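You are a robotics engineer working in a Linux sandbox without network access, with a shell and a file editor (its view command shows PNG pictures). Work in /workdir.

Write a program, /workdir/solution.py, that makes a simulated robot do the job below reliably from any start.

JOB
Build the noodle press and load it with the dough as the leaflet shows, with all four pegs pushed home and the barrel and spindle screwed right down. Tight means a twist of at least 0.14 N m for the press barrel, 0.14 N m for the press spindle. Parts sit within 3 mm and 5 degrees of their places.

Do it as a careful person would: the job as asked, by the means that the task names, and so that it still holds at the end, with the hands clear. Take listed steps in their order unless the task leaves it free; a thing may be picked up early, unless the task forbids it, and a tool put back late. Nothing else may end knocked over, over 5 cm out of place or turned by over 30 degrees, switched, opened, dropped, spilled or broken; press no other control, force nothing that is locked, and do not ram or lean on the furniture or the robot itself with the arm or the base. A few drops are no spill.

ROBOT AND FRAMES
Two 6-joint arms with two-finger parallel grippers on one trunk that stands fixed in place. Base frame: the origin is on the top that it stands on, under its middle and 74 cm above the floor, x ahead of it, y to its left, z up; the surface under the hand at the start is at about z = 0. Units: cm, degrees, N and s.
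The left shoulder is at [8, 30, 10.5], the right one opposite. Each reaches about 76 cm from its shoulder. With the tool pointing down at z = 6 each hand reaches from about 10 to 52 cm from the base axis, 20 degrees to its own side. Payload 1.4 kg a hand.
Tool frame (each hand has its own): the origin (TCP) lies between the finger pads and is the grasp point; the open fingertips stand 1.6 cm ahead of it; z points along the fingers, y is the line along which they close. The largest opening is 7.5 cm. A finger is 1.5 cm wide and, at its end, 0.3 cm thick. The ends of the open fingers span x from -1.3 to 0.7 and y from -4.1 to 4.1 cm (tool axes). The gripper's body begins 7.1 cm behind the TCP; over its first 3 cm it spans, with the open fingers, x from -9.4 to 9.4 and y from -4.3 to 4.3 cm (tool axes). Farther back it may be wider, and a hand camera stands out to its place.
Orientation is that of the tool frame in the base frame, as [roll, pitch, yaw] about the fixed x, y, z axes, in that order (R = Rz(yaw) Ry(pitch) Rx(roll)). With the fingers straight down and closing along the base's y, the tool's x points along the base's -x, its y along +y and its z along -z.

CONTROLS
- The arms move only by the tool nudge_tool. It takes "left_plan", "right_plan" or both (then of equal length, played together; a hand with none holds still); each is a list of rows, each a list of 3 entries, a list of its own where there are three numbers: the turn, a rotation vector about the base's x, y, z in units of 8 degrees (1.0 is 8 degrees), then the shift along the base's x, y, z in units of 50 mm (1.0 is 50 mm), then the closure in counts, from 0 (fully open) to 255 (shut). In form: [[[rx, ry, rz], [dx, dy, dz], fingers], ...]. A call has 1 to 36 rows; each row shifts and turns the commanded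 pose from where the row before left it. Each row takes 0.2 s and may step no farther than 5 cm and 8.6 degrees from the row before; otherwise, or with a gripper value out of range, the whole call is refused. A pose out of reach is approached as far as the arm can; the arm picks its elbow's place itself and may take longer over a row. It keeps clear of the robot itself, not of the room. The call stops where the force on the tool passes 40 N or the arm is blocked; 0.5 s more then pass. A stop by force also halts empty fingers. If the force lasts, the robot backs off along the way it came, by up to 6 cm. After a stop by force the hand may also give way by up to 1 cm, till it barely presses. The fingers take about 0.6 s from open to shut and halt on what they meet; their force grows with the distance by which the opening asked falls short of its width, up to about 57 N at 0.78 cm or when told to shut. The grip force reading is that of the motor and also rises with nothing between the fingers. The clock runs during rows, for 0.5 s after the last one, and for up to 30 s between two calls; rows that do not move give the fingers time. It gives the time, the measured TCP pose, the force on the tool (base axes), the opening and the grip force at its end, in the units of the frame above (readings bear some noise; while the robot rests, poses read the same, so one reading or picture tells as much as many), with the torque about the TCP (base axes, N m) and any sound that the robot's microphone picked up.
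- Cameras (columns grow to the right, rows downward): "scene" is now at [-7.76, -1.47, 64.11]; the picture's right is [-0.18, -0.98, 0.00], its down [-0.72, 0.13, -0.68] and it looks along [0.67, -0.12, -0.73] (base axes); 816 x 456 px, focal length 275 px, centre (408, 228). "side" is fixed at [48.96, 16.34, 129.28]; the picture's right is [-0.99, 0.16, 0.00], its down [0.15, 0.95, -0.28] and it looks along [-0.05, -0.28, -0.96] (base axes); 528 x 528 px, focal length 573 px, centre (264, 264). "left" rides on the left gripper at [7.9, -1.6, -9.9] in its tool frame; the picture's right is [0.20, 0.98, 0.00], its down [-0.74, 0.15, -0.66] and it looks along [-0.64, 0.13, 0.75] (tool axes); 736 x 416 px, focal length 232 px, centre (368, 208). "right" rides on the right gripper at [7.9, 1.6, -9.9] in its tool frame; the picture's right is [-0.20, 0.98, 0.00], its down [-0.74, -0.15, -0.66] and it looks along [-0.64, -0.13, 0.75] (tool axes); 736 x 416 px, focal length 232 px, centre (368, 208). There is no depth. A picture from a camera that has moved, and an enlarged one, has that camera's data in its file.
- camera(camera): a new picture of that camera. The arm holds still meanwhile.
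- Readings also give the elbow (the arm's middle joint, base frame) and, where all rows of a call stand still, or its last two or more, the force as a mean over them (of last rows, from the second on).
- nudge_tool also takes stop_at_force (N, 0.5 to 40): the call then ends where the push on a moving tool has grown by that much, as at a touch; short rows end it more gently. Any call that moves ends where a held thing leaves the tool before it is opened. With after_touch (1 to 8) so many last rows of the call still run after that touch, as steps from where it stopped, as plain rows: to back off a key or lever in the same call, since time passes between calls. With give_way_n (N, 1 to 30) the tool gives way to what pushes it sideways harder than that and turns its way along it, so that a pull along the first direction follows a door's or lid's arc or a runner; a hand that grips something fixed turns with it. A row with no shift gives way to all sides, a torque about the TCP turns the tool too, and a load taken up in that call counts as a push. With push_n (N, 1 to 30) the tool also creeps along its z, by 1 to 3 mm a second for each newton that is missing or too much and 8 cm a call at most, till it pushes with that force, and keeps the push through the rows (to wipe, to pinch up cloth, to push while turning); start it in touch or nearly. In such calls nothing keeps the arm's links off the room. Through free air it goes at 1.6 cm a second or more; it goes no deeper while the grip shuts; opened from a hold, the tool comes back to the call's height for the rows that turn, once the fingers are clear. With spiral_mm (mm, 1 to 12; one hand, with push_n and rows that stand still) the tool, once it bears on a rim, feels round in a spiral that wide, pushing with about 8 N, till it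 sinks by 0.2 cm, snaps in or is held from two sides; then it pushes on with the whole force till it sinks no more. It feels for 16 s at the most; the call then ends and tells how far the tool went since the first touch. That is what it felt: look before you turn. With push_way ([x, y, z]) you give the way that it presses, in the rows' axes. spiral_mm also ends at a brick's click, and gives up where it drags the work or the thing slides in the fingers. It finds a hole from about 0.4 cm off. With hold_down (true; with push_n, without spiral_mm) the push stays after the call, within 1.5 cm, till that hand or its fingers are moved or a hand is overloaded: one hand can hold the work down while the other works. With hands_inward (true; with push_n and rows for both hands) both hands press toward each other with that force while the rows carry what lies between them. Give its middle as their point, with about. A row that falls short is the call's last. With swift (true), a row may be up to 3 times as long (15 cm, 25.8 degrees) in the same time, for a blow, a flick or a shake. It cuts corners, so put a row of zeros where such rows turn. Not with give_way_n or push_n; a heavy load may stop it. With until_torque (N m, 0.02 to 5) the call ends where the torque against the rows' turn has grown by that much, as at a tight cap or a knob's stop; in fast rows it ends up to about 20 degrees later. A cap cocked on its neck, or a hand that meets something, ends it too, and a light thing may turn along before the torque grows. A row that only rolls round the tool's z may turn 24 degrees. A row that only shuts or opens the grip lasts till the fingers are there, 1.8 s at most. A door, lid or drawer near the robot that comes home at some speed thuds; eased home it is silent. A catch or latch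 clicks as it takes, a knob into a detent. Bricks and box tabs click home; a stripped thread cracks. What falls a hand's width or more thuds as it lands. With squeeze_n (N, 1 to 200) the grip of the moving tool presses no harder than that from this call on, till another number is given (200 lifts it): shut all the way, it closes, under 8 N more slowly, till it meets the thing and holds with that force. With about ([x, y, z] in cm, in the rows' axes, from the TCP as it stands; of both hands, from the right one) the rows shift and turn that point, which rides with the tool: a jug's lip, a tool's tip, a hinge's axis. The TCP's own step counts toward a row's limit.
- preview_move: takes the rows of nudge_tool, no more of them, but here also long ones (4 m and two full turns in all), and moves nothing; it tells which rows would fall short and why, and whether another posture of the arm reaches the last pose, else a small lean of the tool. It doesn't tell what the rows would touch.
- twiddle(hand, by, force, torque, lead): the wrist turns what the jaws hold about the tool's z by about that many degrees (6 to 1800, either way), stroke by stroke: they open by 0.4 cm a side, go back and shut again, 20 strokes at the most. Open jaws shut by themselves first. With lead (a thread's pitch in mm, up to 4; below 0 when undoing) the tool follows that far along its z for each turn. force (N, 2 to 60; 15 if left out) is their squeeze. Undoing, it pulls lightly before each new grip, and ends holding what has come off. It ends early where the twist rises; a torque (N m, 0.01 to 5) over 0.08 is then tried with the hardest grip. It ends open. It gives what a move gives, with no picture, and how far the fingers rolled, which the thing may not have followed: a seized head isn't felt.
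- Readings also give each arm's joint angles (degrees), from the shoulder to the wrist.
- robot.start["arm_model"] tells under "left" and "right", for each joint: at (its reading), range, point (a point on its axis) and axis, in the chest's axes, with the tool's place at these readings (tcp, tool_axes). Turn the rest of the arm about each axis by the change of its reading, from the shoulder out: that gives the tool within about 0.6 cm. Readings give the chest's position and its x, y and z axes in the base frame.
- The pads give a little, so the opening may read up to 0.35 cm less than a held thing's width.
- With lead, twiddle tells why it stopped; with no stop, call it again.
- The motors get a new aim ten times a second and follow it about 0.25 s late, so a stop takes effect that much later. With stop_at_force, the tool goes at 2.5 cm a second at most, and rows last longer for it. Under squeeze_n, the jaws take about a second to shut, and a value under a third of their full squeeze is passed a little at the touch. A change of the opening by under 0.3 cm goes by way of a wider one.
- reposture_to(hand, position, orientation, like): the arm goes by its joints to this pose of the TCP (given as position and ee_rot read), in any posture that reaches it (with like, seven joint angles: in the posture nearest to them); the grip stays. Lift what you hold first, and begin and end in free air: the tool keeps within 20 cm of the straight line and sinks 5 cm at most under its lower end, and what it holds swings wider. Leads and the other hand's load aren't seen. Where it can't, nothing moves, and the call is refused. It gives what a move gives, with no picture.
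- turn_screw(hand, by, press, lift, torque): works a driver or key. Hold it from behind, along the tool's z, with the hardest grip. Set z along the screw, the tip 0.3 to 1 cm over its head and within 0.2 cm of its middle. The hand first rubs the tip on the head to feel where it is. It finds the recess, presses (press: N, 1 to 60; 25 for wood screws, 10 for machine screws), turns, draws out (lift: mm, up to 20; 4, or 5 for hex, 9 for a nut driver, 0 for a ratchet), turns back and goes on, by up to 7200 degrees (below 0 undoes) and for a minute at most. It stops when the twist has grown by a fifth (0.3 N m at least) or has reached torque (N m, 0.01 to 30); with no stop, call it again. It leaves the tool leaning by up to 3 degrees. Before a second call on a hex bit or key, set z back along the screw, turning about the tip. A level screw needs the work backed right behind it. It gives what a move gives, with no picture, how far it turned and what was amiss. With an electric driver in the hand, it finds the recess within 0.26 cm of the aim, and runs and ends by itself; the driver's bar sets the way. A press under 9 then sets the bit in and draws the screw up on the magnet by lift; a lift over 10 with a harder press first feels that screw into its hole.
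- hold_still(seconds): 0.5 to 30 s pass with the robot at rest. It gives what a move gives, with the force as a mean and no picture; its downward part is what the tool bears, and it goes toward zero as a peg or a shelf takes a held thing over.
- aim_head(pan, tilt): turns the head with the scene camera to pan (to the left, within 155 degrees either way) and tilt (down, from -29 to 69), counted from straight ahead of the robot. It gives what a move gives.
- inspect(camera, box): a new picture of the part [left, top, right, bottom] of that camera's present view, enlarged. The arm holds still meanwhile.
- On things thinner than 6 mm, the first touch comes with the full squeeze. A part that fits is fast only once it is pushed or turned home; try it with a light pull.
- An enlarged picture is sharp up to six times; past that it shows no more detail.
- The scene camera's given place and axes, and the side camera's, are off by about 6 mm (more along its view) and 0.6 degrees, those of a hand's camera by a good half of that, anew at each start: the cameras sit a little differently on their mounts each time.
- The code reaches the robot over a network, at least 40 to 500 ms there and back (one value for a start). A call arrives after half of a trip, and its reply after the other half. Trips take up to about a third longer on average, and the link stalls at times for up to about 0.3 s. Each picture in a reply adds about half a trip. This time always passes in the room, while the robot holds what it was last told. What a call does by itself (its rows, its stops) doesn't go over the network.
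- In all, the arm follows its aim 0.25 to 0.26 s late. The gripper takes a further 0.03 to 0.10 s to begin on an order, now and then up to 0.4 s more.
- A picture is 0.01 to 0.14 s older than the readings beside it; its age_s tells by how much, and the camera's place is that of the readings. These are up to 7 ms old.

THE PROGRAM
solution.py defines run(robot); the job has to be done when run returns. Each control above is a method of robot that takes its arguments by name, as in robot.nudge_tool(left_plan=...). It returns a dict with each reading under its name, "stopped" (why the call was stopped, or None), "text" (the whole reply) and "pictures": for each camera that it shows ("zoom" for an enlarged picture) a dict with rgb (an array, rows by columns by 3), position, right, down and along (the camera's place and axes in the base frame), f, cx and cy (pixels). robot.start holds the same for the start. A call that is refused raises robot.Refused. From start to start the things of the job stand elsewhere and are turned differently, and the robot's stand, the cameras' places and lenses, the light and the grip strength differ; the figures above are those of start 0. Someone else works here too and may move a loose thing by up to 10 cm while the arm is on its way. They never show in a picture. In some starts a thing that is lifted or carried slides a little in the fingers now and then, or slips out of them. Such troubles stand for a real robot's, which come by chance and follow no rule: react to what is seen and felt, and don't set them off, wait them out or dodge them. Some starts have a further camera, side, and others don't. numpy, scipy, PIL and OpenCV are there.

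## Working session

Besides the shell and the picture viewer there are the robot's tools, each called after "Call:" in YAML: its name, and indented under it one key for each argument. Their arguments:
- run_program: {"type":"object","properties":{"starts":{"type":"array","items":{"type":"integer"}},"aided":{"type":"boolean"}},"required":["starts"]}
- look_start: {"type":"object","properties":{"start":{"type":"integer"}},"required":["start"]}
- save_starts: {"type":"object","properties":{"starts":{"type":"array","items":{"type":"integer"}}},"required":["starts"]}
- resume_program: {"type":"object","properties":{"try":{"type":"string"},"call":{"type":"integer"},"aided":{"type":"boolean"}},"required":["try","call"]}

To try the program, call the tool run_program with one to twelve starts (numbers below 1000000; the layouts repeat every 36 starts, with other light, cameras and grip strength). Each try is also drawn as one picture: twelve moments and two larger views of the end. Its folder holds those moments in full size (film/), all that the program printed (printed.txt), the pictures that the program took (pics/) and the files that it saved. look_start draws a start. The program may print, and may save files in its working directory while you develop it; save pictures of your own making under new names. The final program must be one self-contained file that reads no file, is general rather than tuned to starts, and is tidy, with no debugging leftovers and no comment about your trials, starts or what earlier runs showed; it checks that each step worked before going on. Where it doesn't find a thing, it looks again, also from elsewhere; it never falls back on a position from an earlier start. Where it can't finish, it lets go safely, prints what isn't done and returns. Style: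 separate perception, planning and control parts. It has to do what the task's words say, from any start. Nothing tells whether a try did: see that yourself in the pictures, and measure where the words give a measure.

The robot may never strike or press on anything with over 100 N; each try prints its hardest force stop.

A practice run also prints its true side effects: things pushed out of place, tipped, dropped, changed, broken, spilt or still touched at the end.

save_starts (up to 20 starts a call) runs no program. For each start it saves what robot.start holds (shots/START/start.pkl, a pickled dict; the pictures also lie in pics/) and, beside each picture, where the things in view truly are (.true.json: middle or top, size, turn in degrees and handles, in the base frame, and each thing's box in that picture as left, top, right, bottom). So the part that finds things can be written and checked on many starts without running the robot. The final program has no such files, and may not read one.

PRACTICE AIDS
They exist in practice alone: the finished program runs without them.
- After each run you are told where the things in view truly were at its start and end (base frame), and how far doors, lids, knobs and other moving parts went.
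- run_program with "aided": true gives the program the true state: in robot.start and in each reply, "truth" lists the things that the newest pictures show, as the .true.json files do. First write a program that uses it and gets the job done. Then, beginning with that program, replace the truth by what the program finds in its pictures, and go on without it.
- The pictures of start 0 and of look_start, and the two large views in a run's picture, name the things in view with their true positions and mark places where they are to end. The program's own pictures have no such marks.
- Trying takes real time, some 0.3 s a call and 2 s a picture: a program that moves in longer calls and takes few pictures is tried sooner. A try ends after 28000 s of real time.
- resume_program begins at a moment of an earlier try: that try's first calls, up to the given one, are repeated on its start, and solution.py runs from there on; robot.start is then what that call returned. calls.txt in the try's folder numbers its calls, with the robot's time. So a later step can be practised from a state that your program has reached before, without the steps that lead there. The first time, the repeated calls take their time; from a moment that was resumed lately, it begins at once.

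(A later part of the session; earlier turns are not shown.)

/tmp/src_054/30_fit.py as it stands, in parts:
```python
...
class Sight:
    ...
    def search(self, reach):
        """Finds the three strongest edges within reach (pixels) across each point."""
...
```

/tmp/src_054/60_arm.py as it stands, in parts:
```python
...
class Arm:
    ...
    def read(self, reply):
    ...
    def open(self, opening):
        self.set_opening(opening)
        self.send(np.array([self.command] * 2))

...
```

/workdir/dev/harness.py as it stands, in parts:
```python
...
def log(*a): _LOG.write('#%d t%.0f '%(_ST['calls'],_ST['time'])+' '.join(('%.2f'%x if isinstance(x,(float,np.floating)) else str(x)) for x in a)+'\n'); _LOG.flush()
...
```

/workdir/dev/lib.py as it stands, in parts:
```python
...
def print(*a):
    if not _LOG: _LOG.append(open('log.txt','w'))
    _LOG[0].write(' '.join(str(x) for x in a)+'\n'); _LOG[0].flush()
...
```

```bash
cd /workdir; awk -F'[# ]' '$2>=68 && $2<=150' runs/054_start41/log.txt | cut -c1-220 | head -120; cat dev/k.py
```

```text
#68 t161    mv l CONT (33.40 1.52 8.11 y-165.6 t119.9) miss [-0.03 -0.03 0.06 | -0.0 0.1 -0.1] F [-0.1, 0.8, -0.7] M [0.06, -0.01, 0.0] op 1.55 
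#70 t164    mv l free (29.63 0.54 10.27 y-165.4 t119.6) miss [-0.00 -0.05 0.02 | -0.0 -0.2 0.1] F [1.0, 0.5, 0.2] M [0.02, -0.02, -0.02] op 2.55 
#71 t164   CHECK k0071 first post q mera=0.75 sure=0.81 sure=0.83 [-0.01 -0.03 0.07 | 0.2 0.2 0.6] (-8.01 -0.03 0.77 y-179.4 t0.2) True
#71 t164 STATE s00 real 294 rss 357
#71 t164  PLAN left post (51.90 51.80 0.62 y83.9 t0.2) cost 1.4 grip 0 w1.6 tool tilt 60 head -6 put None cpu 0.0
#71 t164    route 4 cpu 0.4
#72 t171    mv l free (45.96 52.51 10.07 y174.5 t119.9) miss [-0.03 0.04 0.07 | -0.1 0.0 0.2] F [-0.5, -0.4, -0.1] M [0.0, 0.01, 0.01] op 3.45 
#73 t171   LOOK k0073 left True q mera=0.79 sure=0.84 tool [0.17 -0.06 -0.01 | 0.1 0.0 0.0] post[-0.10 0.09 -0.03 | -0.1 0.1 0.8]  cpu 0.1
#74 t174    mv l free (48.25 52.16 8.50 y174.9 t120.3) miss [-0.04 -0.09 -0.10 | 0.1 0.2 -0.2] F [-1.3, -0.6, -0.2] M [0.0, 0.01, -0.06] op 3.45 
#75 t176    mv l free (49.71 52.13 7.70 y175.3 t120.0) miss [-0.01 0.02 -0.06 | -0.0 -0.1 0.1] F [-0.5, 0.3, 0.1] M [0.0, 0.0, -0.02] op 3.45 
#76 t177    shut left (200.0, 0.0) 1.55 57.60
#77 t180    mv l free (49.83 52.06 11.24 y175.3 t119.9) miss [-0.00 -0.05 0.04 | -0.1 -0.2 0.0] F [-0.8, 0.2, -1.5] M [0.0, 0.02, 0.02] op 1.55 
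#77 t180    route 4 cpu 0.3
#78 t185    mv l free (29.64 16.95 10.98 y-165.1 t119.7) miss [-0.03 -0.09 -0.05 | -0.2 -0.2 0.2] F [0.0, -0.5, -0.7] M [0.0, 0.05, -0.02] op 1.55 
#80 t185   LOOK k0080 left True q held=0.74 mera=0.79 sure=0.80 tool [-0.01 -0.02 -0.01 | -0.0 0.1 -0.0] base[-0.05 0.03 0.02 | 0.0 0.1 -0.6] held [0.12 -0.17 -0.64 | -1.2 -0.3 -0.9] cpu 0.5
#81 t189    mv l free (30.42 17.39 10.89 y-168.1 t119.9) miss [-0.05 -0.06 0.05 | 0.2 -0.3 0.2] F [-0.2, -0.9, -0.9] M [0.04, 0.05, 0.02] op 1.55 
#83 t189   LOOK k0083 left True q held=0.76 mera=0.79 sure=0.79 tool [-0.03 -0.07 0.00 | -0.1 -0.0 -0.2] base[0.05 0.07 -0.00 | -0.0 -0.0 0.1] held [-0.01 -0.00 -0.07 | -0.1 -0.1 -0.0] cpu 0.2
#84 t191    mv l free (30.58 17.57 10.78 y-168.2 t120.5) miss [-0.01 0.02 -0.02 | -0.1 0.2 -0.3] F [-0.3, -0.7, -1.0] M [0.03, 0.03, 0.04] op 1.55 
#86 t191   LOOK k0086 left True q held=0.75 mera=0.79 sure=0.79 tool [-0.02 -0.02 0.01 | 0.0 -0.0 -0.0] base[-0.04 -0.03 0.01 | 0.0 0.0 -0.1] held [0.01 0.01 0.02 | -0.0 -0.1 0.0] cpu 0.2
#87 t194    mv l free (30.67 17.56 10.02 y-168.9 t120.4) miss [0.10 0.05 -0.06 | 0.3 0.0 -0.3] F [-0.9, 0.2, -1.0] M [0.0, 0.02, -0.03] op 1.55 
#88 t197    mv shake [0.00 0.03 -0.02 | -0.0 -0.0 0.2] off 0.05
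#89 t199    mv l CONT (31.11 17.21 9.89 y-164.9 t118.2) miss [0.55 -0.31 1.26 | -0.9 -2.5 0.7] F [-0.9, 1.1, 2.8] M [0.13, 0.03, -0.01] op 1.55 
#91 t208    mv l CONT (31.00 17.41 9.92 y-165.5 t118.4) miss [0.44 -0.11 0.97 | -0.6 -2.2 0.6] F [-0.1, 0.8, 2.6] M [0.04, -0.02, 0.03] op 1.55 
#91 t208  WIGGLE second post 1.32 dist 2.35
#92 t210    mv l CONT (31.10 17.39 9.87 y-165.5 t118.3) miss [0.53 -0.13 1.24 | -0.6 -2.3 0.6] F [-0.9, -0.2, 3.9] M [0.07, 0.07, 0.01] op 1.55 
#92 t210  PUSHED second post False dist 2.30
#93 t212    mv l CONT (30.56 17.65 10.87 y-168.6 t120.3) miss [-0.01 0.13 0.04 | 0.4 -0.0 0.0] F [1.4, 0.6, -1.1] M [0.01, -0.01, 0.02] op 1.55 
#95 t212   LOOK k0095 left True q held=0.76 mera=0.79 sure=0.80 tool [-0.03 0.01 -0.01 | -0.0 0.0 -0.0] base[-0.02 -0.05 -0.00 | 0.0 -0.0 0.0] held [-0.01 0.02 -0.01 | -0.1 0.1 0.1] cpu 0.2
#96 t215    mv l free (30.67 17.52 10.04 y-168.6 t120.4) miss [-0.10 -0.02 -0.01 | 0.3 0.2 -0.1] F [0.2, 0.5, -1.0] M [0.01, 0.02, -0.01] op 1.55 
#97 t218    mv shake [0.06 0.03 0.08 | -0.1 -0.1 0.1] off 0.11
#98 t220    mv shake [-0.02 0.00 -0.03 | -0.0 -0.2 -0.1] off 0.07
#99 t222    mv l CONT (31.35 17.32 9.87 y-164.5 t118.1) miss [0.58 -0.22 1.26 | -0.9 -2.4 0.8] F [-1.5, 1.0, 3.2] M [0.07, 0.05, -0.01] op 1.55 
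#101 t232    mv l CONT (31.30 17.51 9.92 y-165.6 t118.5) miss [0.53 -0.02 0.99 | -0.4 -1.9 0.7] F [0.1, 0.5, 0.4] M [0.02, -0.04, 0.04] op 1.55 
#101 t232  WIGGLE second post 1.32 dist 2.37
#102 t234    mv l CONT (31.38 17.47 9.86 y-164.9 t118.2) miss [0.61 -0.06 1.26 | -0.6 -2.3 0.9] F [-0.9, 0.4, 2.7] M [0.1, 0.03, -0.01] op 1.55 
#102 t234  PUSHED second post False dist 2.31
#103 t236    mv l CONT (30.85 17.65 10.77 y-168.6 t120.5) miss [0.08 0.12 -0.03 | 0.5 0.4 0.1] F [-0.5, 0.6, -1.5] M [0.02, -0.02, 0.0] op 1.55 
#105 t236   LOOK k0105 left True q held=0.76 mera=0.79 sure=0.79 tool [-0.02 -0.05 0.00 | -0.0 0.0 -0.1] base[0.01 0.02 0.00 | -0.0 0.0 -0.0] held [0.01 0.02 0.02 | -0.1 -0.0 0.1] cpu 0.3
#106 t238    mv l free (30.38 17.31 10.89 y-167.6 t120.3) miss [0.12 -0.09 0.07 | 0.0 0.0 0.1] F [0.1, -0.5, -1.1] M [0.0, 0.01, -0.02] op 1.55 
#108 t238   LOOK k0108 left True q held=0.75 mera=0.80 sure=0.79 tool [-0.01 0.03 0.01 | 0.0 0.0 0.1] base[-0.09 -0.06 -0.00 | 0.0 -0.0 -0.2] held [-0.00 0.00 -0.00 | -0.0 0.0 -0.0] cpu 0.3
#109 t241    mv l free (30.23 17.31 10.03 y-167.3 t120.2) miss [0.05 -0.02 -0.03 | -0.1 -0.1 0.4] F [0.7, 0.3, -0.2] M [0.02, 0.03, -0.01] op 1.55 
#110 t244    mv l CONT (30.79 17.14 9.92 y-165.2 t118.2) miss [0.60 -0.20 1.31 | -0.8 -2.2 0.4] F [-1.0, 0.8, 4.4] M [0.04, 0.09, 0.0] op 1.55 
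#112 t253    mv l CONT (30.58 17.33 9.89 y-165.8 t118.1) miss [0.40 -0.01 0.92 | -0.2 -2.3 0.7] F [0.2, 0.4, 2.7] M [0.06, 0.0, 0.03] op 1.55 
#112 t253  WIGGLE second post 1.36 dist 2.34
#113 t255    mv l CONT (30.67 17.32 9.85 y-165.4 t118.2) miss [0.49 -0.01 1.24 | -0.4 -2.3 0.7] F [-1.4, 1.0, 4.2] M [0.13, 0.05, -0.01] op 1.55 
#113 t255  PUSHED second post False dist 2.30
#114 t257    mv l CONT (30.22 17.54 10.78 y-168.8 t120.5) miss [0.04 0.20 -0.03 | 0.5 0.4 -0.1] F [-0.4, 0.3, -1.1] M [-0.02, -0.01, -0.01] op 1.55 
#116 t257   LOOK k0116 left True q held=0.76 mera=0.80 sure=0.78 tool [-0.03 -0.05 0.00 | -0.0 -0.0 -0.1] base[0.07 0.07 -0.00 | -0.0 0.0 0.1] held [0.01 0.01 0.02 | -0.0 -0.0 0.0] cpu 0.2
#117 t260    mv l free (31.03 17.69 10.78 y-167.9 t120.3) miss [0.02 0.06 -0.04 | 0.1 -0.0 -0.1] F [0.4, -0.4, 0.2] M [0.0, 0.05, 0.01] op 1.55 
#119 t260   LOOK k0119 left True q held=0.76 mera=0.78 sure=0.80 tool [0.00 -0.03 0.01 | -0.0 -0.0 -0.1] base[-0.01 -0.00 -0.00 | 0.0 0.0 0.1] held [-0.01 0.00 0.00 | -0.0 -0.0 0.0] cpu 0.3
#120 t263    mv l free (30.95 17.63 10.08 y-168.0 t120.5) miss [-0.02 -0.00 0.01 | 0.2 0.2 -0.0] F [0.9, 0.1, -0.8] M [0.01, 0.03, -0.01] op 1.55 
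#121 t265    mv l CONT (31.50 17.50 9.90 y-164.1 t118.1) miss [0.53 -0.13 1.28 | -0.9 -2.5 0.8] F [-1.0, 0.2, 2.8] M [0.05, 0.08, -0.04] op 1.55 
#123 t275    mv l CONT (31.44 17.58 9.92 y-165.1 t118.5) miss [0.47 -0.06 0.96 | -0.7 -2.1 0.4] F [-0.6, -0.2, 1.4] M [0.06, 0.03, 0.02] op 1.55 
#123 t275  WIGGLE second post 1.34 dist 2.35
#124 t276    mv l CONT (31.65 17.50 9.88 y-164.7 t117.8) miss [0.68 -0.13 1.26 | -0.6 -2.7 0.6] F [-1.2, 0.9, 3.4] M [0.12, 0.05, 0.0] op 1.55 
#124 t276  PUSHED second post False dist 2.32
#125 t278    mv l CONT (31.05 17.69 10.91 y-167.8 t120.5) miss [0.07 0.06 0.08 | 0.0 0.2 -0.0] F [-0.1, -0.4, -1.4] M [0.0, -0.01, 0.0] op 1.55 
#127 t278   LOOK k0127 left True q held=0.75 mera=0.80 sure=0.80 tool [-0.02 -0.03 -0.03 | 0.0 -0.0 -0.0] base[-0.01 -0.01 0.01 | -0.0 -0.0 -0.1] held [-0.00 0.01 0.01 | -0.0 0.0 0.0] cpu 0.3
#128 t281    mv l free (30.09 17.30 11.04 y-166.8 t120.2) miss [0.12 -0.01 0.21 | -0.3 -0.2 0.1] F [-0.3, 0.8, -1.3] M [0.03, -0.01, -0.04] op 1.55 
#129 t284    mv shake [0.01 -0.01 -0.02 | 0.2 0.0 0.1] off 0.07
#131 t284   LOOK k0131 left True q held=0.75 mera=0.79 sure=0.79 tool [-0.01 0.05 -0.00 | 0.0 0.0 0.0] base[-0.02 -0.05 -0.00 | -0.0 -0.0 -0.1] held [0.01 -0.01 -0.00 | 0.0 0.0 -0.0] cpu 0.2
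#132 t287    mv l free (29.96 17.24 10.06 y-168.1 t120.4) miss [-0.01 -0.03 -0.02 | 0.2 0.2 -0.1] F [0.4, 0.7, -1.2] M [0.01, 0.01, 0.01] op 1.55 
#133 t289    mv l CONT (30.54 17.05 9.86 y-164.4 t118.1) miss [0.57 -0.22 1.23 | -1.0 -2.5 0.4] F [-0.8, 0.9, 4.3] M [0.04, 0.04, -0.02] op 1.55 
#135 t298    mv l CONT (30.42 17.31 9.87 y-164.9 t118.0) miss [0.45 0.04 0.95 | -0.6 -2.4 0.7] F [-0.3, -0.6, 2.1] M [0.04, -0.03, 0.04] op 1.55 
#135 t298  WIGGLE second post 1.29 dist 2.30
#136 t300    mv l CONT (30.56 17.25 9.84 y-164.4 t117.9) miss [0.59 -0.02 1.21 | -0.7 -2.6 1.0] F [-1.4, 1.4, 5.8] M [0.04, 0.1, 0.0] op 1.55 
#136 t300  PUSHED second post False dist 2.28
#137 t302    mv l CONT (29.95 17.54 10.87 y-168.1 t120.3) miss [-0.02 0.26 0.04 | 0.2 0.1 -0.1] F [0.2, 0.3, -1.3] M [-0.01, -0.01, -0.02] op 1.55 
#139 t302   LOOK k0139 left True q held=0.75 mera=0.79 sure=0.78 tool [-0.02 -0.03 0.01 | -0.0 -0.0 -0.1] base[0.02 0.05 -0.00 | 0.0 0.0 0.1] held [0.01 0.01 0.01 | -0.0 -0.0 0.0] cpu 0.3
#140 t305    mv l free (30.51 17.48 10.79 y-167.2 t120.1) miss [0.01 0.01 -0.05 | -0.2 -0.2 0.0] F [-0.2, -1.0, -1.1] M [-0.04, 0.02, 0.0] op 1.55 
#142 t305   LOOK k0142 left True q held=0.75 mera=0.78 sure=0.79 tool [-0.02 -0.02 0.01 | -0.0 -0.0 -0.0] base[0.02 0.02 -0.00 | -0.0 -0.0 -0.0] held [-0.00 -0.00 0.01 | 0.0 -0.0 -0.0] cpu 0.2
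#143 t308    mv l free (30.50 17.58 10.05 y-167.9 t120.4) miss [-0.01 0.08 -0.03 | 0.1 0.1 -0.1] F [-0.8, -1.1, -0.7] M [0.05, 0.02, 0.03] op 1.55 
#144 t310    mv l CONT (31.07 17.30 9.92 y-165.0 t118.4) miss [0.55 -0.20 1.29 | -0.8 -2.1 0.4] F [-1.1, 0.0, 3.5] M [0.08, 0.03, -0.01] op 1.55 
#146 t320    mv l CONT (30.94 17.49 9.94 y-165.1 t118.5) miss [0.42 -0.00 0.97 | -0.6 -1.9 0.7] F [-1.1, 0.7, 0.4] M [-0.04, -0.03, 0.0] op 1.55 
#146 t320  WIGGLE second post 1.34 dist 2.36
#147 t321    mv l CONT (31.16 17.42 9.88 y-164.6 t118.0) miss [0.64 -0.07 1.25 | -0.8 -2.5 0.6] F [-1.4, 0.9, 3.8] M [0.05, 0.05, 0.02] op 1.55 
#147 t321  PUSHED second post False dist 2.31
#148 t323    mv l CONT (30.49 17.72 10.94 y-168.3 t120.5) miss [-0.03 0.21 0.11 | 0.3 0.3 -0.0] F [-0.3, -0.6, -1.4] M [0.01, -0.03, 0.03] op 1.55 
#148 t323 MISHAP Mishap the second post does not go in insert < fit_part < do_step < insist
#149 t326    mv l CONT (30.46 17.76 15.48 y-167.9 t120.6) miss [-0.04 0.04 0.05 | -0.2 0.1 0.1] F [0.2, 0.4, -1.3] M [0.0, -0.01, -0.01] op 1.55 
#149 t326    route 4 cpu 0.2
#150 t332    mv l free (47.50 23.04 10.50 y109.7 t119.9) miss [0.13 0.14 -0.10 | 0.0 -0.3 0.1] F [-2.3, -1.0, -1.9] M [0.04, -0.01, 0.06] op 1.55 
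import sys,cv2,numpy as np
run=sys.argv[1]; sc=1.0; ims=[]
for n in sys.argv[2:]:
    if n[0]=='x': sc=float(n[1:]); continue
    im=cv2.imread('/workdir/runs/%s/%s'%(run,('k%04d.jpg'%int(n)) if n.isdigit() else n)); ims.append(im)
w=max(i.shape[1] for i in ims); ims=[np.pad(i,((0,0),(0,w-i.shape[1]),(0,0))) for i in ims]
cv2.imwrite('/workdir/pics/a.jpg',cv2.resize(np.concatenate(ims),None,fx=sc,fy=sc,interpolation=cv2.INTER_AREA),[1,90])
```

```bash
cd /workdir; python dev/k.py 054_start41 73 80 86
```

```text
(no output)
```

View /workdir/pics/a.jpg

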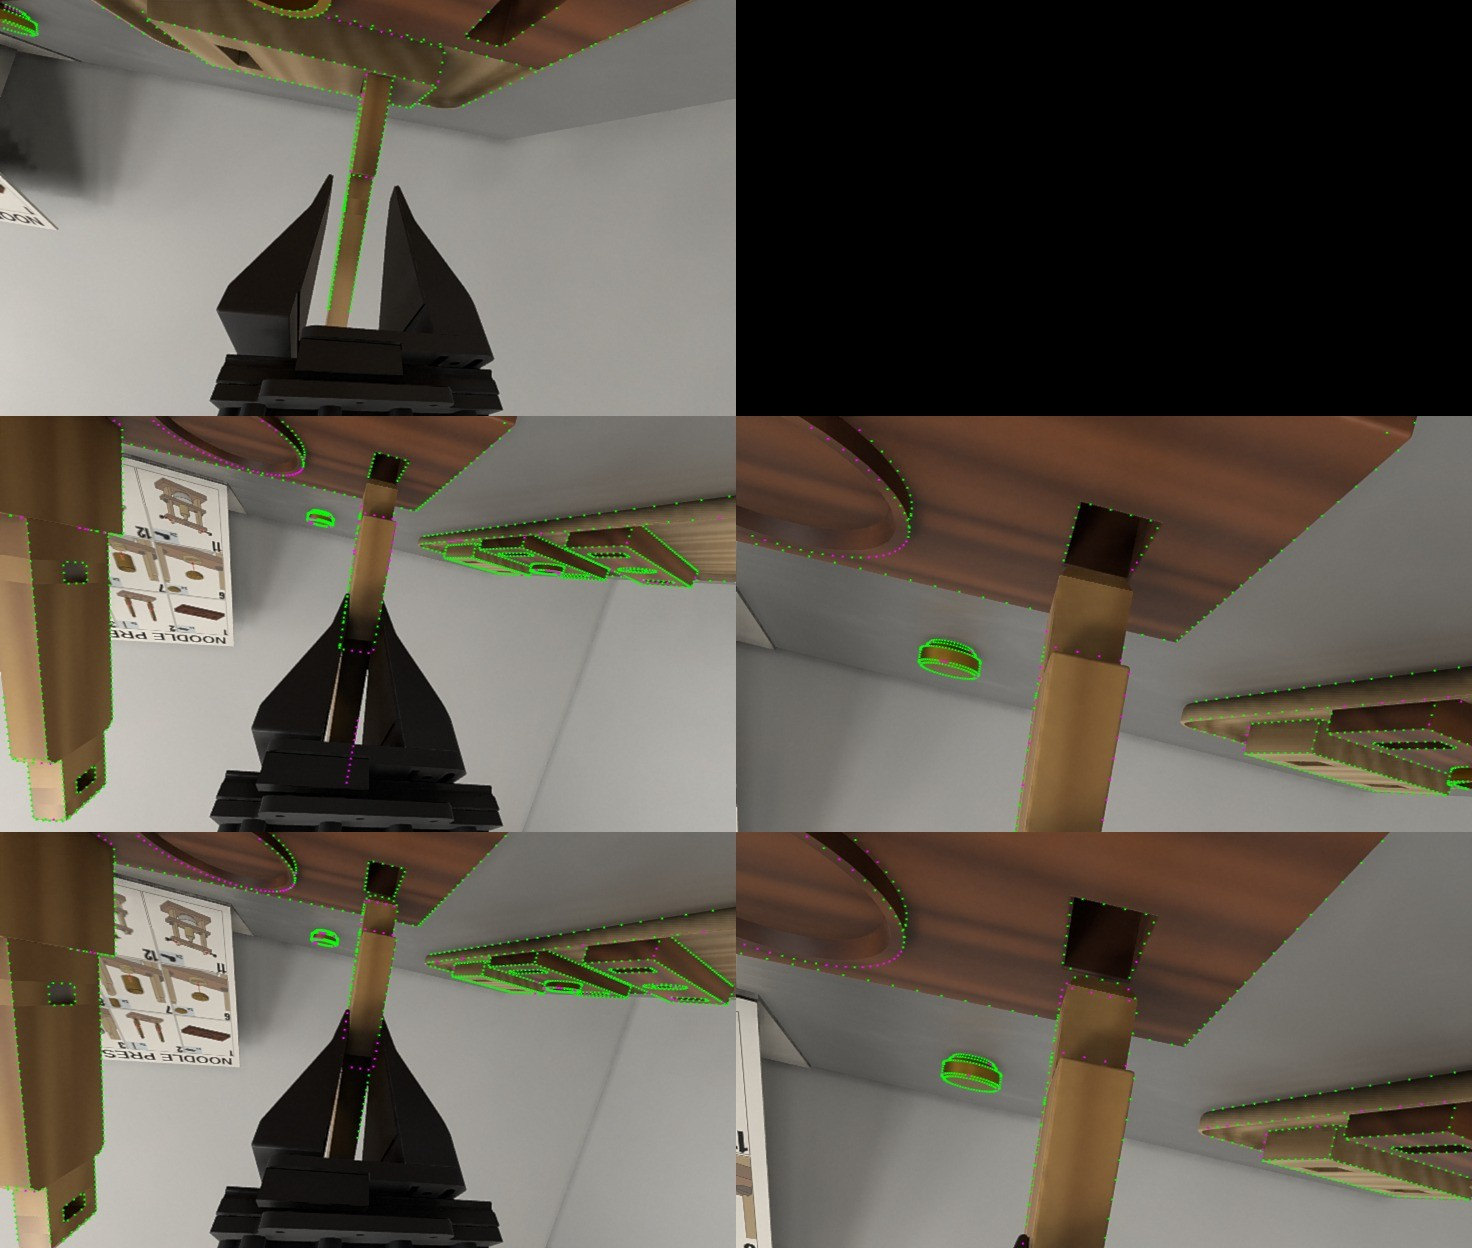

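```bash
cd /workdir; for s in 41 47 61; do echo == $s; awk '/STATE s01/{exit} {print}' runs/054_start$s/log.txt | grep -E "LOOK.*held |PUSHED|PLAN|MISHAP|CHECK" | awk '{ if ($0 ~ /LOOK/) {match($0,/held=[0-9.]+/); q=substr($0,RSTART,RLENGTH); match($0,/held \[.*\]/); h=substr($0,RSTART,RLENGTH); split(h,a,/[][ |]+/); if (a[2]^2+a[3]^2+a[4]^2>0.02) print $1,q,h} else print substr($0,1,150)}'; done
```

```text
== 41
#36 t71  PLAN base left cost 0.22 5 of 5 tilt 0 (32.72 12.01 0.00 y124.2 t0.0) (33.50 10.00 0.00 y104.0 t0.0) cpu 0.7
#51 t122  PLAN left post (50.95 42.85 0.65 y-96.1 t0.2) cost 1.3 grip 0 w1.6 tool tilt 60 head -6 put None cpu 0.0
#60 held=0.79 held [0.00 -0.04 0.16 | 0.3 -0.0 0.1]
#66 t158  PUSHED first post True dist -0.11
#71 t164   CHECK k0071 first post q mera=0.75 sure=0.81 sure=0.83 [-0.01 -0.03 0.07 | 0.2 0.2 0.6] (-8.01 -0.03 0.77 y-179.4 t0.2) True
#71 t164  PLAN left post (51.90 51.80 0.62 y83.9 t0.2) cost 1.4 grip 0 w1.6 tool tilt 60 head -6 put None cpu 0.0
#80 held=0.74 held [0.12 -0.17 -0.64 | -1.2 -0.3 -0.9]
#92 t210  PUSHED second post False dist 2.30
#102 t234  PUSHED second post False dist 2.31
#113 t255  PUSHED second post False dist 2.30
#124 t276  PUSHED second post False dist 2.32
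#136 t300  PUSHED second post False dist 2.28
#147 t321  PUSHED second post False dist 2.31
#148 t323 MISHAP Mishap the second post does not go in insert < fit_part < do_step < insist
#151 held=0.74 held [-0.10 0.07 0.72 | 1.1 0.3 0.4]
#167 t347  PLAN left post (48.56 20.57 0.01 y-159.8 t0.1) cost 4.0 grip 0 w1.6 tool tilt 60 head -70 put None cpu 0.0
#178 held=0.77 held [0.05 0.02 -0.35 | -1.9 -0.3 -0.6]
#189 t406  PUSHED second post False dist 2.06
#201 t434  PUSHED second post False dist 2.05
#204 held=0.75 held [0.04 -0.03 -0.28 | -0.2 0.0 -0.1]
#211 t458  PUSHED second post False dist 2.13
#223 t481  PUSHED second post False dist 2.21
#235 t506  PUSHED second post False dist 2.20
#246 t527  PUSHED second post False dist 2.20
#247 t529 MISHAP Mishap the second post does not go in insert < fit_part < do_step < insist
#250 held=0.79 held [-0.10 0.12 0.69 | -0.5 0.3 -1.8]
#266 t553  PLAN left post (48.00 21.00 0.00 y-160.0 t0.0) cost 6.5 grip 0 w1.6 tool tilt 60 head -70 put None cpu 0.0
#284 t602  PUSHED second post False dist 1.99
#294 t624  PUSHED second post False dist 1.99
#305 t642  PUSHED second post True dist -0.09
#310 t649   CHECK k0310 second post q mera=0.77 sure=0.82 sure=0.88 [-0.00 0.05 0.03 | -0.2 0.1 0.7] (8.00 0.05 0.73 y-179.3 t0.3) True
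== 47
#36 t60  PLAN left beam (32.46 31.13 0.18 y176.7 t1.3) cost 2.4 grip 2 w4.2 tool tilt 19 head -3 put (48.00 28.00 0.00 y120.0 t0.0) cpu 1.4
#53 t106  PLAN base left cost 0.25 15 of 15 tilt 9 (32.05 15.82 0.00 y-176.9 t0.0) (33.50 15.00 0.00 y110.0 t0.0) cpu 0.6
#69 t143  PLAN left post (46.15 51.02 0.68 y93.5 t0.3) cost 0.4 grip 2 w1.6 tool tilt 65 head 3 put None cpu 0.1
#80 held=0.77 held [0.09 0.02 0.11 | -0.6 -0.0 -0.1]
#89 t188  PUSHED first post True dist -0.11
#94 t194   CHECK k0094 first post q mera=0.76 sure=0.80 sure=0.87 [0.04 0.01 0.00 | -0.2 -0.1 0.6] (-7.96 0.01 0.70 y-179.4 t0.2) True
#94 t194  PLAN left post (45.60 60.00 0.68 y93.5 t0.3) cost 2.2 grip 0 w1.6 tool tilt 60 head 3 put None cpu 0.0
#110 t231  PUSHED second post False dist 2.04
#121 t254  PUSHED second post False dist 2.00
#127 held=0.72 held [0.04 -0.02 -0.20 | -0.3 0.0 -0.1]
#137 t284  PUSHED second post True dist 0.01
#142 t290   CHECK k0142 second post q mera=0.78 sure=0.82 sure=0.84 [0.01 0.05 0.04 | -0.4 0.0 0.8] (8.01 0.05 0.74 y-179.2 t0.4) True
== 61
#33 t63  PLAN base left cost 0.28 13 of 13 tilt 10 (21.02 -0.07 0.00 y-10.8 t0.0) (32.00 0.00 0.00 y-80.0 t0.0) cpu 1.1
#50 t124  PLAN left post (46.00 31.42 0.58 y81.3 t0.2) cost 0.3 grip 2 w1.6 tool tilt 65 head -9 put None cpu 0.0
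#60 held=0.74 held [0.16 -0.07 -0.75 | -1.8 -0.1 -0.4]
#69 t166  PUSHED first post False dist 2.19
#78 t185  PUSHED first post False dist 2.23
#90 t206  PUSHED first post False dist 2.17
#104 t232  PUSHED first post False dist 2.23
#118 t258  PUSHED first post False dist 2.14
#131 t282  PUSHED first post False dist 2.19
#132 t284 MISHAP Mishap the first post does not go in insert < fit_part < do_step < insist
#148 t309  PLAN left post (16.39 -1.34 0.01 y157.9 t0.0) cost 3.0 grip 2 w1.6 tool tilt 65 head -112 put None cpu 0.0
#158 held=0.73 held [0.01 -0.04 -0.15 | 0.5 0.1 0.1]
#169 t361  PUSHED first post True dist -0.03
#174 t367   CHECK k0174 first post q mera=0.75 sure=0.74 sure=0.84 [0.00 0.02 0.00 | -0.2 -0.1 0.6] (-8.00 0.02 0.70 y0.6 t0.2) True
#174 t367  PLAN left post (44.64 22.52 0.55 y81.3 t0.2) cost 1.4 grip 0 w1.6 tool tilt 60 head -9 put None cpu 0.0
#189 t404  PUSHED second post False dist 1.39
#204 t430  PUSHED second post False dist 1.97
#218 t452  PUSHED second post True dist -0.12
#223 t458   CHECK k0223 second post q mera=0.74 sure=0.76 sure=0.81 [-0.00 0.02 0.06 | -0.1 -0.1 0.3] (8.00 0.02 0.76 y0.3 t0.2) True
```

```bash
cd /workdir; cat /tmp/pm.py; python /tmp/pm.py post | tail -70
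```

```text
import re,glob,sys,numpy as np
kind=sys.argv[1]
out=[]
for f in sorted(glob.glob('runs/04[37]_start*/log.txt')+glob.glob('runs/053_start*/log.txt')):
    L=open(f).read().split('\n')
    for i,l in enumerate(L):
        if re.search('PUSHED.*%s True'%kind,l):
            m=re.search(r'mv (\w) \w+ \((\S+) (\S+) (\S+) y(\S+) t(\S+)\) miss \[(\S+) (\S+) (\S+) \| (\S+) (\S+) (\S+)\] F \[(.*?)\]',L[i-1] if ' mv ' in L[i-1] else L[i-2])
            if not m: continue
            a=np.radians(float(m[5])+180); d=np.array([np.cos(a),np.sin(a)]); v=np.array([float(m[7]),float(m[8])])
            if kind=='beam': d=np.array([1,0])
            w=sum('WIGGLE' in x for x in L[max(0,i-12):i])
            print(f[5:16],m[1],'along %.2f across %.2f z %s'%(v@d,v@[-d[1],d[0]],m[9]),'wig',w,m[13]); out.append((v@d,v@[-d[1],d[0]]))
print(np.mean(out,0),np.std(out,0))
043_start0/ l along 0.16 across 0.12 z 0.46 wig 1 -0.1, 0.0, -0.8
043_start0/ l along 0.06 across 0.14 z 0.09 wig 1 0.2, 0.0, 1.0
043_start1/ l along 0.03 across 0.04 z 0.18 wig 0 0.2, -1.1, -0.2
043_start1/ l along 0.10 across -0.05 z 0.19 wig 1 0.4, -0.1, 0.1
043_start10 l along -0.01 across 0.00 z 0.16 wig 0 -0.4, -0.4, 0.2
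043_start10 l along 0.16 across -0.06 z 0.24 wig 1 -1.8, 0.2, 1.3
043_start13 l along 0.10 across 0.09 z 0.27 wig 1 0.4, -0.9, -1.6
043_start13 l along 0.20 across 0.06 z 0.38 wig 0 -0.7, 1.0, 2.0
043_start17 l along 0.05 across -0.00 z 0.15 wig 1 0.6, 1.0, -0.5
043_start17 l along 0.12 across 0.10 z 0.18 wig 1 -0.6, 0.7, 0.0
043_start2/ l along -0.04 across 0.08 z 0.17 wig 0 0.3, 0.1, 1.0
043_start2/ l along 0.05 across 0.16 z 0.17 wig 1 0.4, 0.1, -1.0
043_start24 l along 0.05 across 0.02 z 0.23 wig 0 0.0, -0.9, -1.5
043_start24 l along 0.16 across -0.06 z 0.19 wig 1 -0.1, -1.5, 1.1
043_start4/ l along -0.02 across 0.05 z 0.13 wig 0 0.3, -0.5, 1.2
043_start4/ l along 0.03 across 0.03 z 0.12 wig 0 -1.4, 0.3, 1.4
043_start7/ l along 0.08 across 0.07 z 0.16 wig 0 0.0, 0.1, 0.0
043_start7/ l along 0.25 across -0.01 z 0.20 wig 1 0.3, -1.1, 0.9
043_start8/ l along 0.10 across 0.04 z 0.23 wig 0 -0.2, 0.6, 0.3
043_start8/ r along 0.04 across -0.06 z 0.29 wig 0 -0.4, 0.3, -0.2
047_start13 l along 0.07 across 0.09 z 0.29 wig 1 0.3, 0.2, -0.1
047_start13 l along 0.08 across 0.09 z 0.16 wig 0 -1.1, 0.3, 1.4
047_start17 l along -0.02 across -0.10 z 0.18 wig 1 0.0, -0.6, 0.7
047_start2/ l along 0.10 across 0.12 z 0.19 wig 1 -0.6, -2.3, 2.4
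047_start2/ l along 0.04 across 0.06 z 0.17 wig 0 -1.3, 1.1, 0.9
047_start22 l along 0.09 across 0.01 z 0.15 wig 0 0.2, 0.2, -1.6
047_start22 l along 0.24 across -0.00 z 0.48 wig 1 -4.0, -0.7, 4.1
047_start24 l along 0.01 across -0.01 z 0.20 wig 0 -0.5, -0.2, 0.9
047_start24 l along 0.10 across 0.04 z 0.23 wig 1 -0.7, -0.2, 1.1
047_start7/ l along -0.05 across 0.07 z 0.15 wig 0 -0.1, -0.4, -1.0
047_start7/ l along 0.07 across 0.05 z 0.17 wig 0 -1.7, -0.4, 3.1
053_start39 l along 0.15 across 0.05 z 0.51 wig 0 -1.0, -0.5, 2.3
053_start39 l along 0.08 across -0.04 z 0.19 wig 1 0.4, -0.7, -0.2
053_start41 l along 0.00 across 0.00 z 0.19 wig 0 0.6, 0.2, 1.6
053_start41 l along 0.07 across 0.06 z 0.17 wig 1 0.1, 0.1, 1.4
053_start42 l along 0.20 across 0.11 z 0.20 wig 1 -0.5, -1.1, -0.9
053_start42 l along 0.09 across 0.02 z 0.11 wig 1 0.0, 0.3, 0.8
053_start45 l along 0.05 across -0.02 z 0.14 wig 0 0.1, 0.9, -0.2
053_start45 l along 0.08 across 0.06 z 0.27 wig 0 -2.5, -0.6, 2.7
053_start47 l along 0.19 across -0.13 z 0.26 wig 1 -0.1, 0.4, 0.8
053_start47 r along 0.32 across -0.10 z 0.33 wig 1 -0.1, -1.3, -0.7
053_start50 l along -0.03 across 0.04 z 0.12 wig 0 0.1, 0.0, 0.1
053_start50 l along 0.16 across 0.10 z 0.25 wig 1 0.3, 0.9, -1.3
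053_start54 l along 0.07 across -0.03 z 0.30 wig 0 0.5, -0.2, 0.7
053_start54 l along 0.22 across -0.03 z 0.40 wig 0 0.0, 0.4, 2.0
053_start55 l along 0.08 across -0.00 z 0.19 wig 1 -0.9, 0.6, 2.2
053_start55 l along 0.06 across 0.04 z 0.08 wig 0 0.3, -0.2, -1.1
053_start56 l along -0.02 across 0.05 z 0.16 wig 0 -0.4, 0.2, -0.9
053_start56 l along 0.09 across 0.02 z 0.37 wig 1 0.0, 0.5, 0.8
053_start61 r along 0.00 across 0.02 z 0.47 wig 1 -0.7, -1.7, 0.8
053_start61 l along 0.11 across -0.00 z 0.15 wig 1 0.2, 1.1, 0.9
[0.08629959 0.02758332] [0.07955086 0.06262608]
```

```bash
cd /workdir; cat > /tmp/pm2.py <<'EOF'
import re,glob,sys,numpy as np
runs=sys.argv[1].split(',')
for kind in ('post','bowl','bed','die','barrel','plunger','beam','spindle'):
  out=[];blk=[];nf=0
  for f in sorted(sum((glob.glob('runs/%s_start*/log.txt'%r) for r in runs),[])):
    L=open(f).read().split('\n')
    for i,l in enumerate(L):
        mm=re.search('PUSHED.*%s (True|False)'%kind,l)
        if mm:
            m=re.search(r'mv (\w) \w+ \((\S+) (\S+) (\S+) y(\S+) t(\S+)\) miss \[(\S+) (\S+) (\S+) \| (\S+) (\S+) (\S+)\] F \[(.*?)\]',L[i-1] if ' mv ' in L[i-1] else L[i-2])
            if not m: continue
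            p=np.array([float(m[2])-8,float(m[3])-(30 if m[1]=='l' else -30)]); rad=p/np.linalg.norm(p)
            a=np.radians(float(m[5])+180); d=np.array([np.cos(a),np.sin(a)]); v=np.array([float(m[7]),float(m[8])]); r=np.array([float(m[10]),float(m[11])])
            if kind=='beam': d=np.array([1,0])
            j=i-1
            while 'LOOK' not in L[j]: j-=1
            w=sum('WIGGLE' in x for x in L[j:i])
            (out if mm[1]=='True' else blk).append((v@d,v@[-d[1],d[0]],float(m[9]),w,v@rad,v@[-rad[1],rad[0]],r@[-rad[1],rad[0]],r@rad))
  o=np.array(out); b=np.array(blk).reshape(-1,8)
  print(kind,len(o),'along %.2f across %.2f z %.2f wig %.2f'%tuple(o.mean(0)[:4]),'fit',np.round(np.polyfit(o[:,2],o[:,0],1),2),'blocked',len(b),np.round(b.mean(0),2) if len(b) else '')
EOF
python /tmp/pm2.py 043,047,053; python /tmp/pm2.py 054
```

```text
post 51 along 0.09 across 0.03 z 0.22 wig 0.51 fit [0.38 0.  ] blocked 11 [ 0.35 -0.24  1.15  1.    0.36  0.21 -1.85  1.  ]
bowl 25 along 0.15 across -0.03 z 0.33 wig 0.00 fit [-0.02  0.15] blocked 0 
bed 25 along 0.04 across -0.00 z 0.36 wig 0.08 fit [ 0.13 -0.  ] blocked 0 
die 25 along 0.17 across -0.02 z 0.28 wig 0.24 fit [0.56 0.01] blocked 0 
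barrel 23 along 0.00 across -0.03 z 0.36 wig 0.00 fit [ 0.43 -0.15] blocked 0 
plunger 23 along 0.02 across 0.01 z 0.21 wig 0.00 fit [ 0.27 -0.04] blocked 0 
beam 23 along 0.08 across 0.01 z 0.24 wig 0.35 fit [0.27 0.01] blocked 3 [-0.01 -0.15  0.82  1.    0.06 -0.13 -1.79 -0.16]
spindle 21 along 0.18 across -0.03 z 0.32 wig 0.71 fit [-0.69  0.4 ] blocked 5 [ 0.18 -0.02  0.84  1.    0.12 -0.05 -2.18  0.13]
post 16 along 0.06 across -0.03 z 0.25 wig 0.62 fit [0.11 0.03] blocked 24 [ 0.44 -0.22  1.08  1.    0.46  0.18 -2.22  0.59]
bowl 8 along 0.13 across -0.08 z 0.31 wig 0.00 fit [-0.39  0.26] blocked 0 
bed 8 along -0.01 across -0.02 z 0.36 wig 0.00 fit [ 0.13 -0.06] blocked 0 
die 8 along 0.10 across -0.02 z 0.25 wig 0.00 fit [-0.11  0.13] blocked 0 
barrel 8 along -0.03 across 0.00 z 0.36 wig 0.00 fit [-0.19  0.04] blocked 0 
plunger 8 along 0.03 across -0.01 z 0.19 wig 0.00 fit [ 0.49 -0.06] blocked 0 
beam 8 along 0.01 across 0.02 z 0.25 wig 0.25 fit [ 0.46 -0.11] blocked 0 
spindle 8 along 0.14 across -0.04 z 0.32 wig 0.25 fit [0.1  0.11] blocked 0 
```

```bash
cd /workdir; for r in 043 047 053 054; do for f in runs/${r}_start*/log.txt; do grep -B2 "WIGGLE.*post" $f | grep -v "^--" | awk -v f=$f '{a[NR%3]=$0} /WIGGLE/{match(a[(NR+1)%3],/miss \[[^]]*\]/); print substr(f,6,12), $1, $4, $6, $8, substr(a[(NR+1)%3],RSTART,RLENGTH)}'; done; done | awk '$5<1.8'
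```

```text
043_start0/l #96 first 0.87 1.14 miss [0.09 -0.16 0.86 | -0.7 -0.3 -0.0]
043_start0/l #117 second 0.70 0.76 miss [0.14 0.02 0.45 | 0.1 -0.7 0.5]
043_start1/l #93 second 0.74 0.71 miss [0.19 0.01 0.71 | 0.3 -0.9 -0.0]
043_start10/ #117 second 0.77 0.88 miss [0.18 -0.08 0.73 | 0.2 -0.9 0.1]
043_start13/ #72 first 0.91 0.80 miss [0.09 -0.38 0.88 | -1.0 -0.6 0.2]
043_start17/ #91 first 0.70 0.51 miss [0.05 -0.04 0.69 | -0.3 -0.0 -0.0]
043_start17/ #116 second 0.74 0.74 miss [0.06 0.05 0.73 | -0.5 -0.4 0.3]
043_start2/l #88 second 0.70 0.80 miss [0.04 0.02 0.63 | -0.0 -0.5 0.3]
043_start24/ #105 second 0.80 0.94 miss [-0.00 -0.06 0.77 | 0.2 -0.8 -0.3]
043_start7/l #102 second 0.79 0.97 miss [0.17 0.03 0.75 | -0.2 -1.2 0.3]
047_start13/ #70 first 0.70 0.81 miss [0.14 0.05 0.65 | -0.3 -0.4 0.1]
047_start17/ #80 first 0.70 0.42 miss [0.03 -0.06 0.65 | -0.2 -0.2 0.1]
047_start2/l #71 first 0.70 0.73 miss [0.09 0.05 0.63 | -0.1 -0.5 0.2]
047_start22/ #91 second 1.09 1.25 miss [0.28 -0.01 1.04 | -0.2 -1.5 0.1]
047_start24/ #92 second 0.71 0.91 miss [-0.01 0.08 0.69 | 0.3 -0.4 -0.1]
053_start39/ #121 second 0.89 1.09 miss [0.17 -0.06 0.86 | -0.3 -0.8 0.3]
053_start41/ #88 second 0.70 0.85 miss [0.04 0.04 0.67 | 0.3 -0.7 0.2]
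053_start42/ #103 first 0.92 1.07 miss [0.10 -0.26 0.89 | -1.2 -0.7 0.1]
053_start42/ #127 second 0.70 0.82 miss [0.13 -0.01 0.55 | -0.0 -0.7 0.5]
053_start47/ #99 first 0.92 1.07 miss [0.34 -0.05 0.88 | 0.2 -1.2 0.1]
053_start47/ #207 second 0.76 0.96 miss [0.07 -0.01 0.72 | 0.6 -0.6 -0.1]
053_start50/ #86 second 0.70 1.00 miss [0.17 0.08 0.64 | -0.3 -1.0 -0.0]
053_start55/ #103 first 0.91 0.99 miss [0.22 -0.18 0.88 | -0.1 -1.0 0.1]
053_start56/ #110 second 0.83 0.78 miss [0.18 -0.02 0.79 | -0.6 -0.9 0.4]
053_start61/ #169 first 0.81 0.93 miss [0.23 0.05 0.76 | 0.9 -1.2 -0.7]
053_start61/ #193 second 0.70 0.84 miss [0.04 -0.01 0.66 | 0.2 -0.7 -0.0]
054_start44/ #76 first 0.70 0.62 miss [0.01 -0.01 0.59 | 0.4 -0.6 0.1]
054_start44/ #113 second 0.90 1.28 miss [-0.02 -0.03 0.87 | 0.6 -0.4 -0.1]
054_start46/ #127 second 1.28 1.56 miss [0.39 -0.13 1.21 | -0.3 -2.0 0.4]
054_start47/ #87 first 0.70 0.73 miss [0.04 -0.01 0.62 | 0.4 -0.5 0.1]
054_start47/ #135 second 0.94 1.34 miss [0.21 -0.02 0.91 | 0.4 -1.0 -0.0]
054_start48/ #90 second 0.70 0.65 miss [0.01 0.12 0.67 | -0.0 -0.4 -0.2]
054_start51/ #85 second 0.87 1.03 miss [0.14 -0.09 0.83 | 0.2 -1.0 0.1]
054_start55/ #84 first 0.70 0.59 miss [0.11 0.03 0.58 | -0.1 -0.7 0.1]
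054_start55/ #109 second 0.70 0.65 miss [-0.00 0.01 0.58 | -0.2 -0.3 0.0]
054_start61/ #167 first 0.70 0.80 miss [0.00 -0.14 0.67 | 0.0 -0.5 -0.2]
054_start61/ #188 second 0.73 0.91 miss [-0.06 -0.00 0.70 | -0.0 -0.8 -0.3]
```

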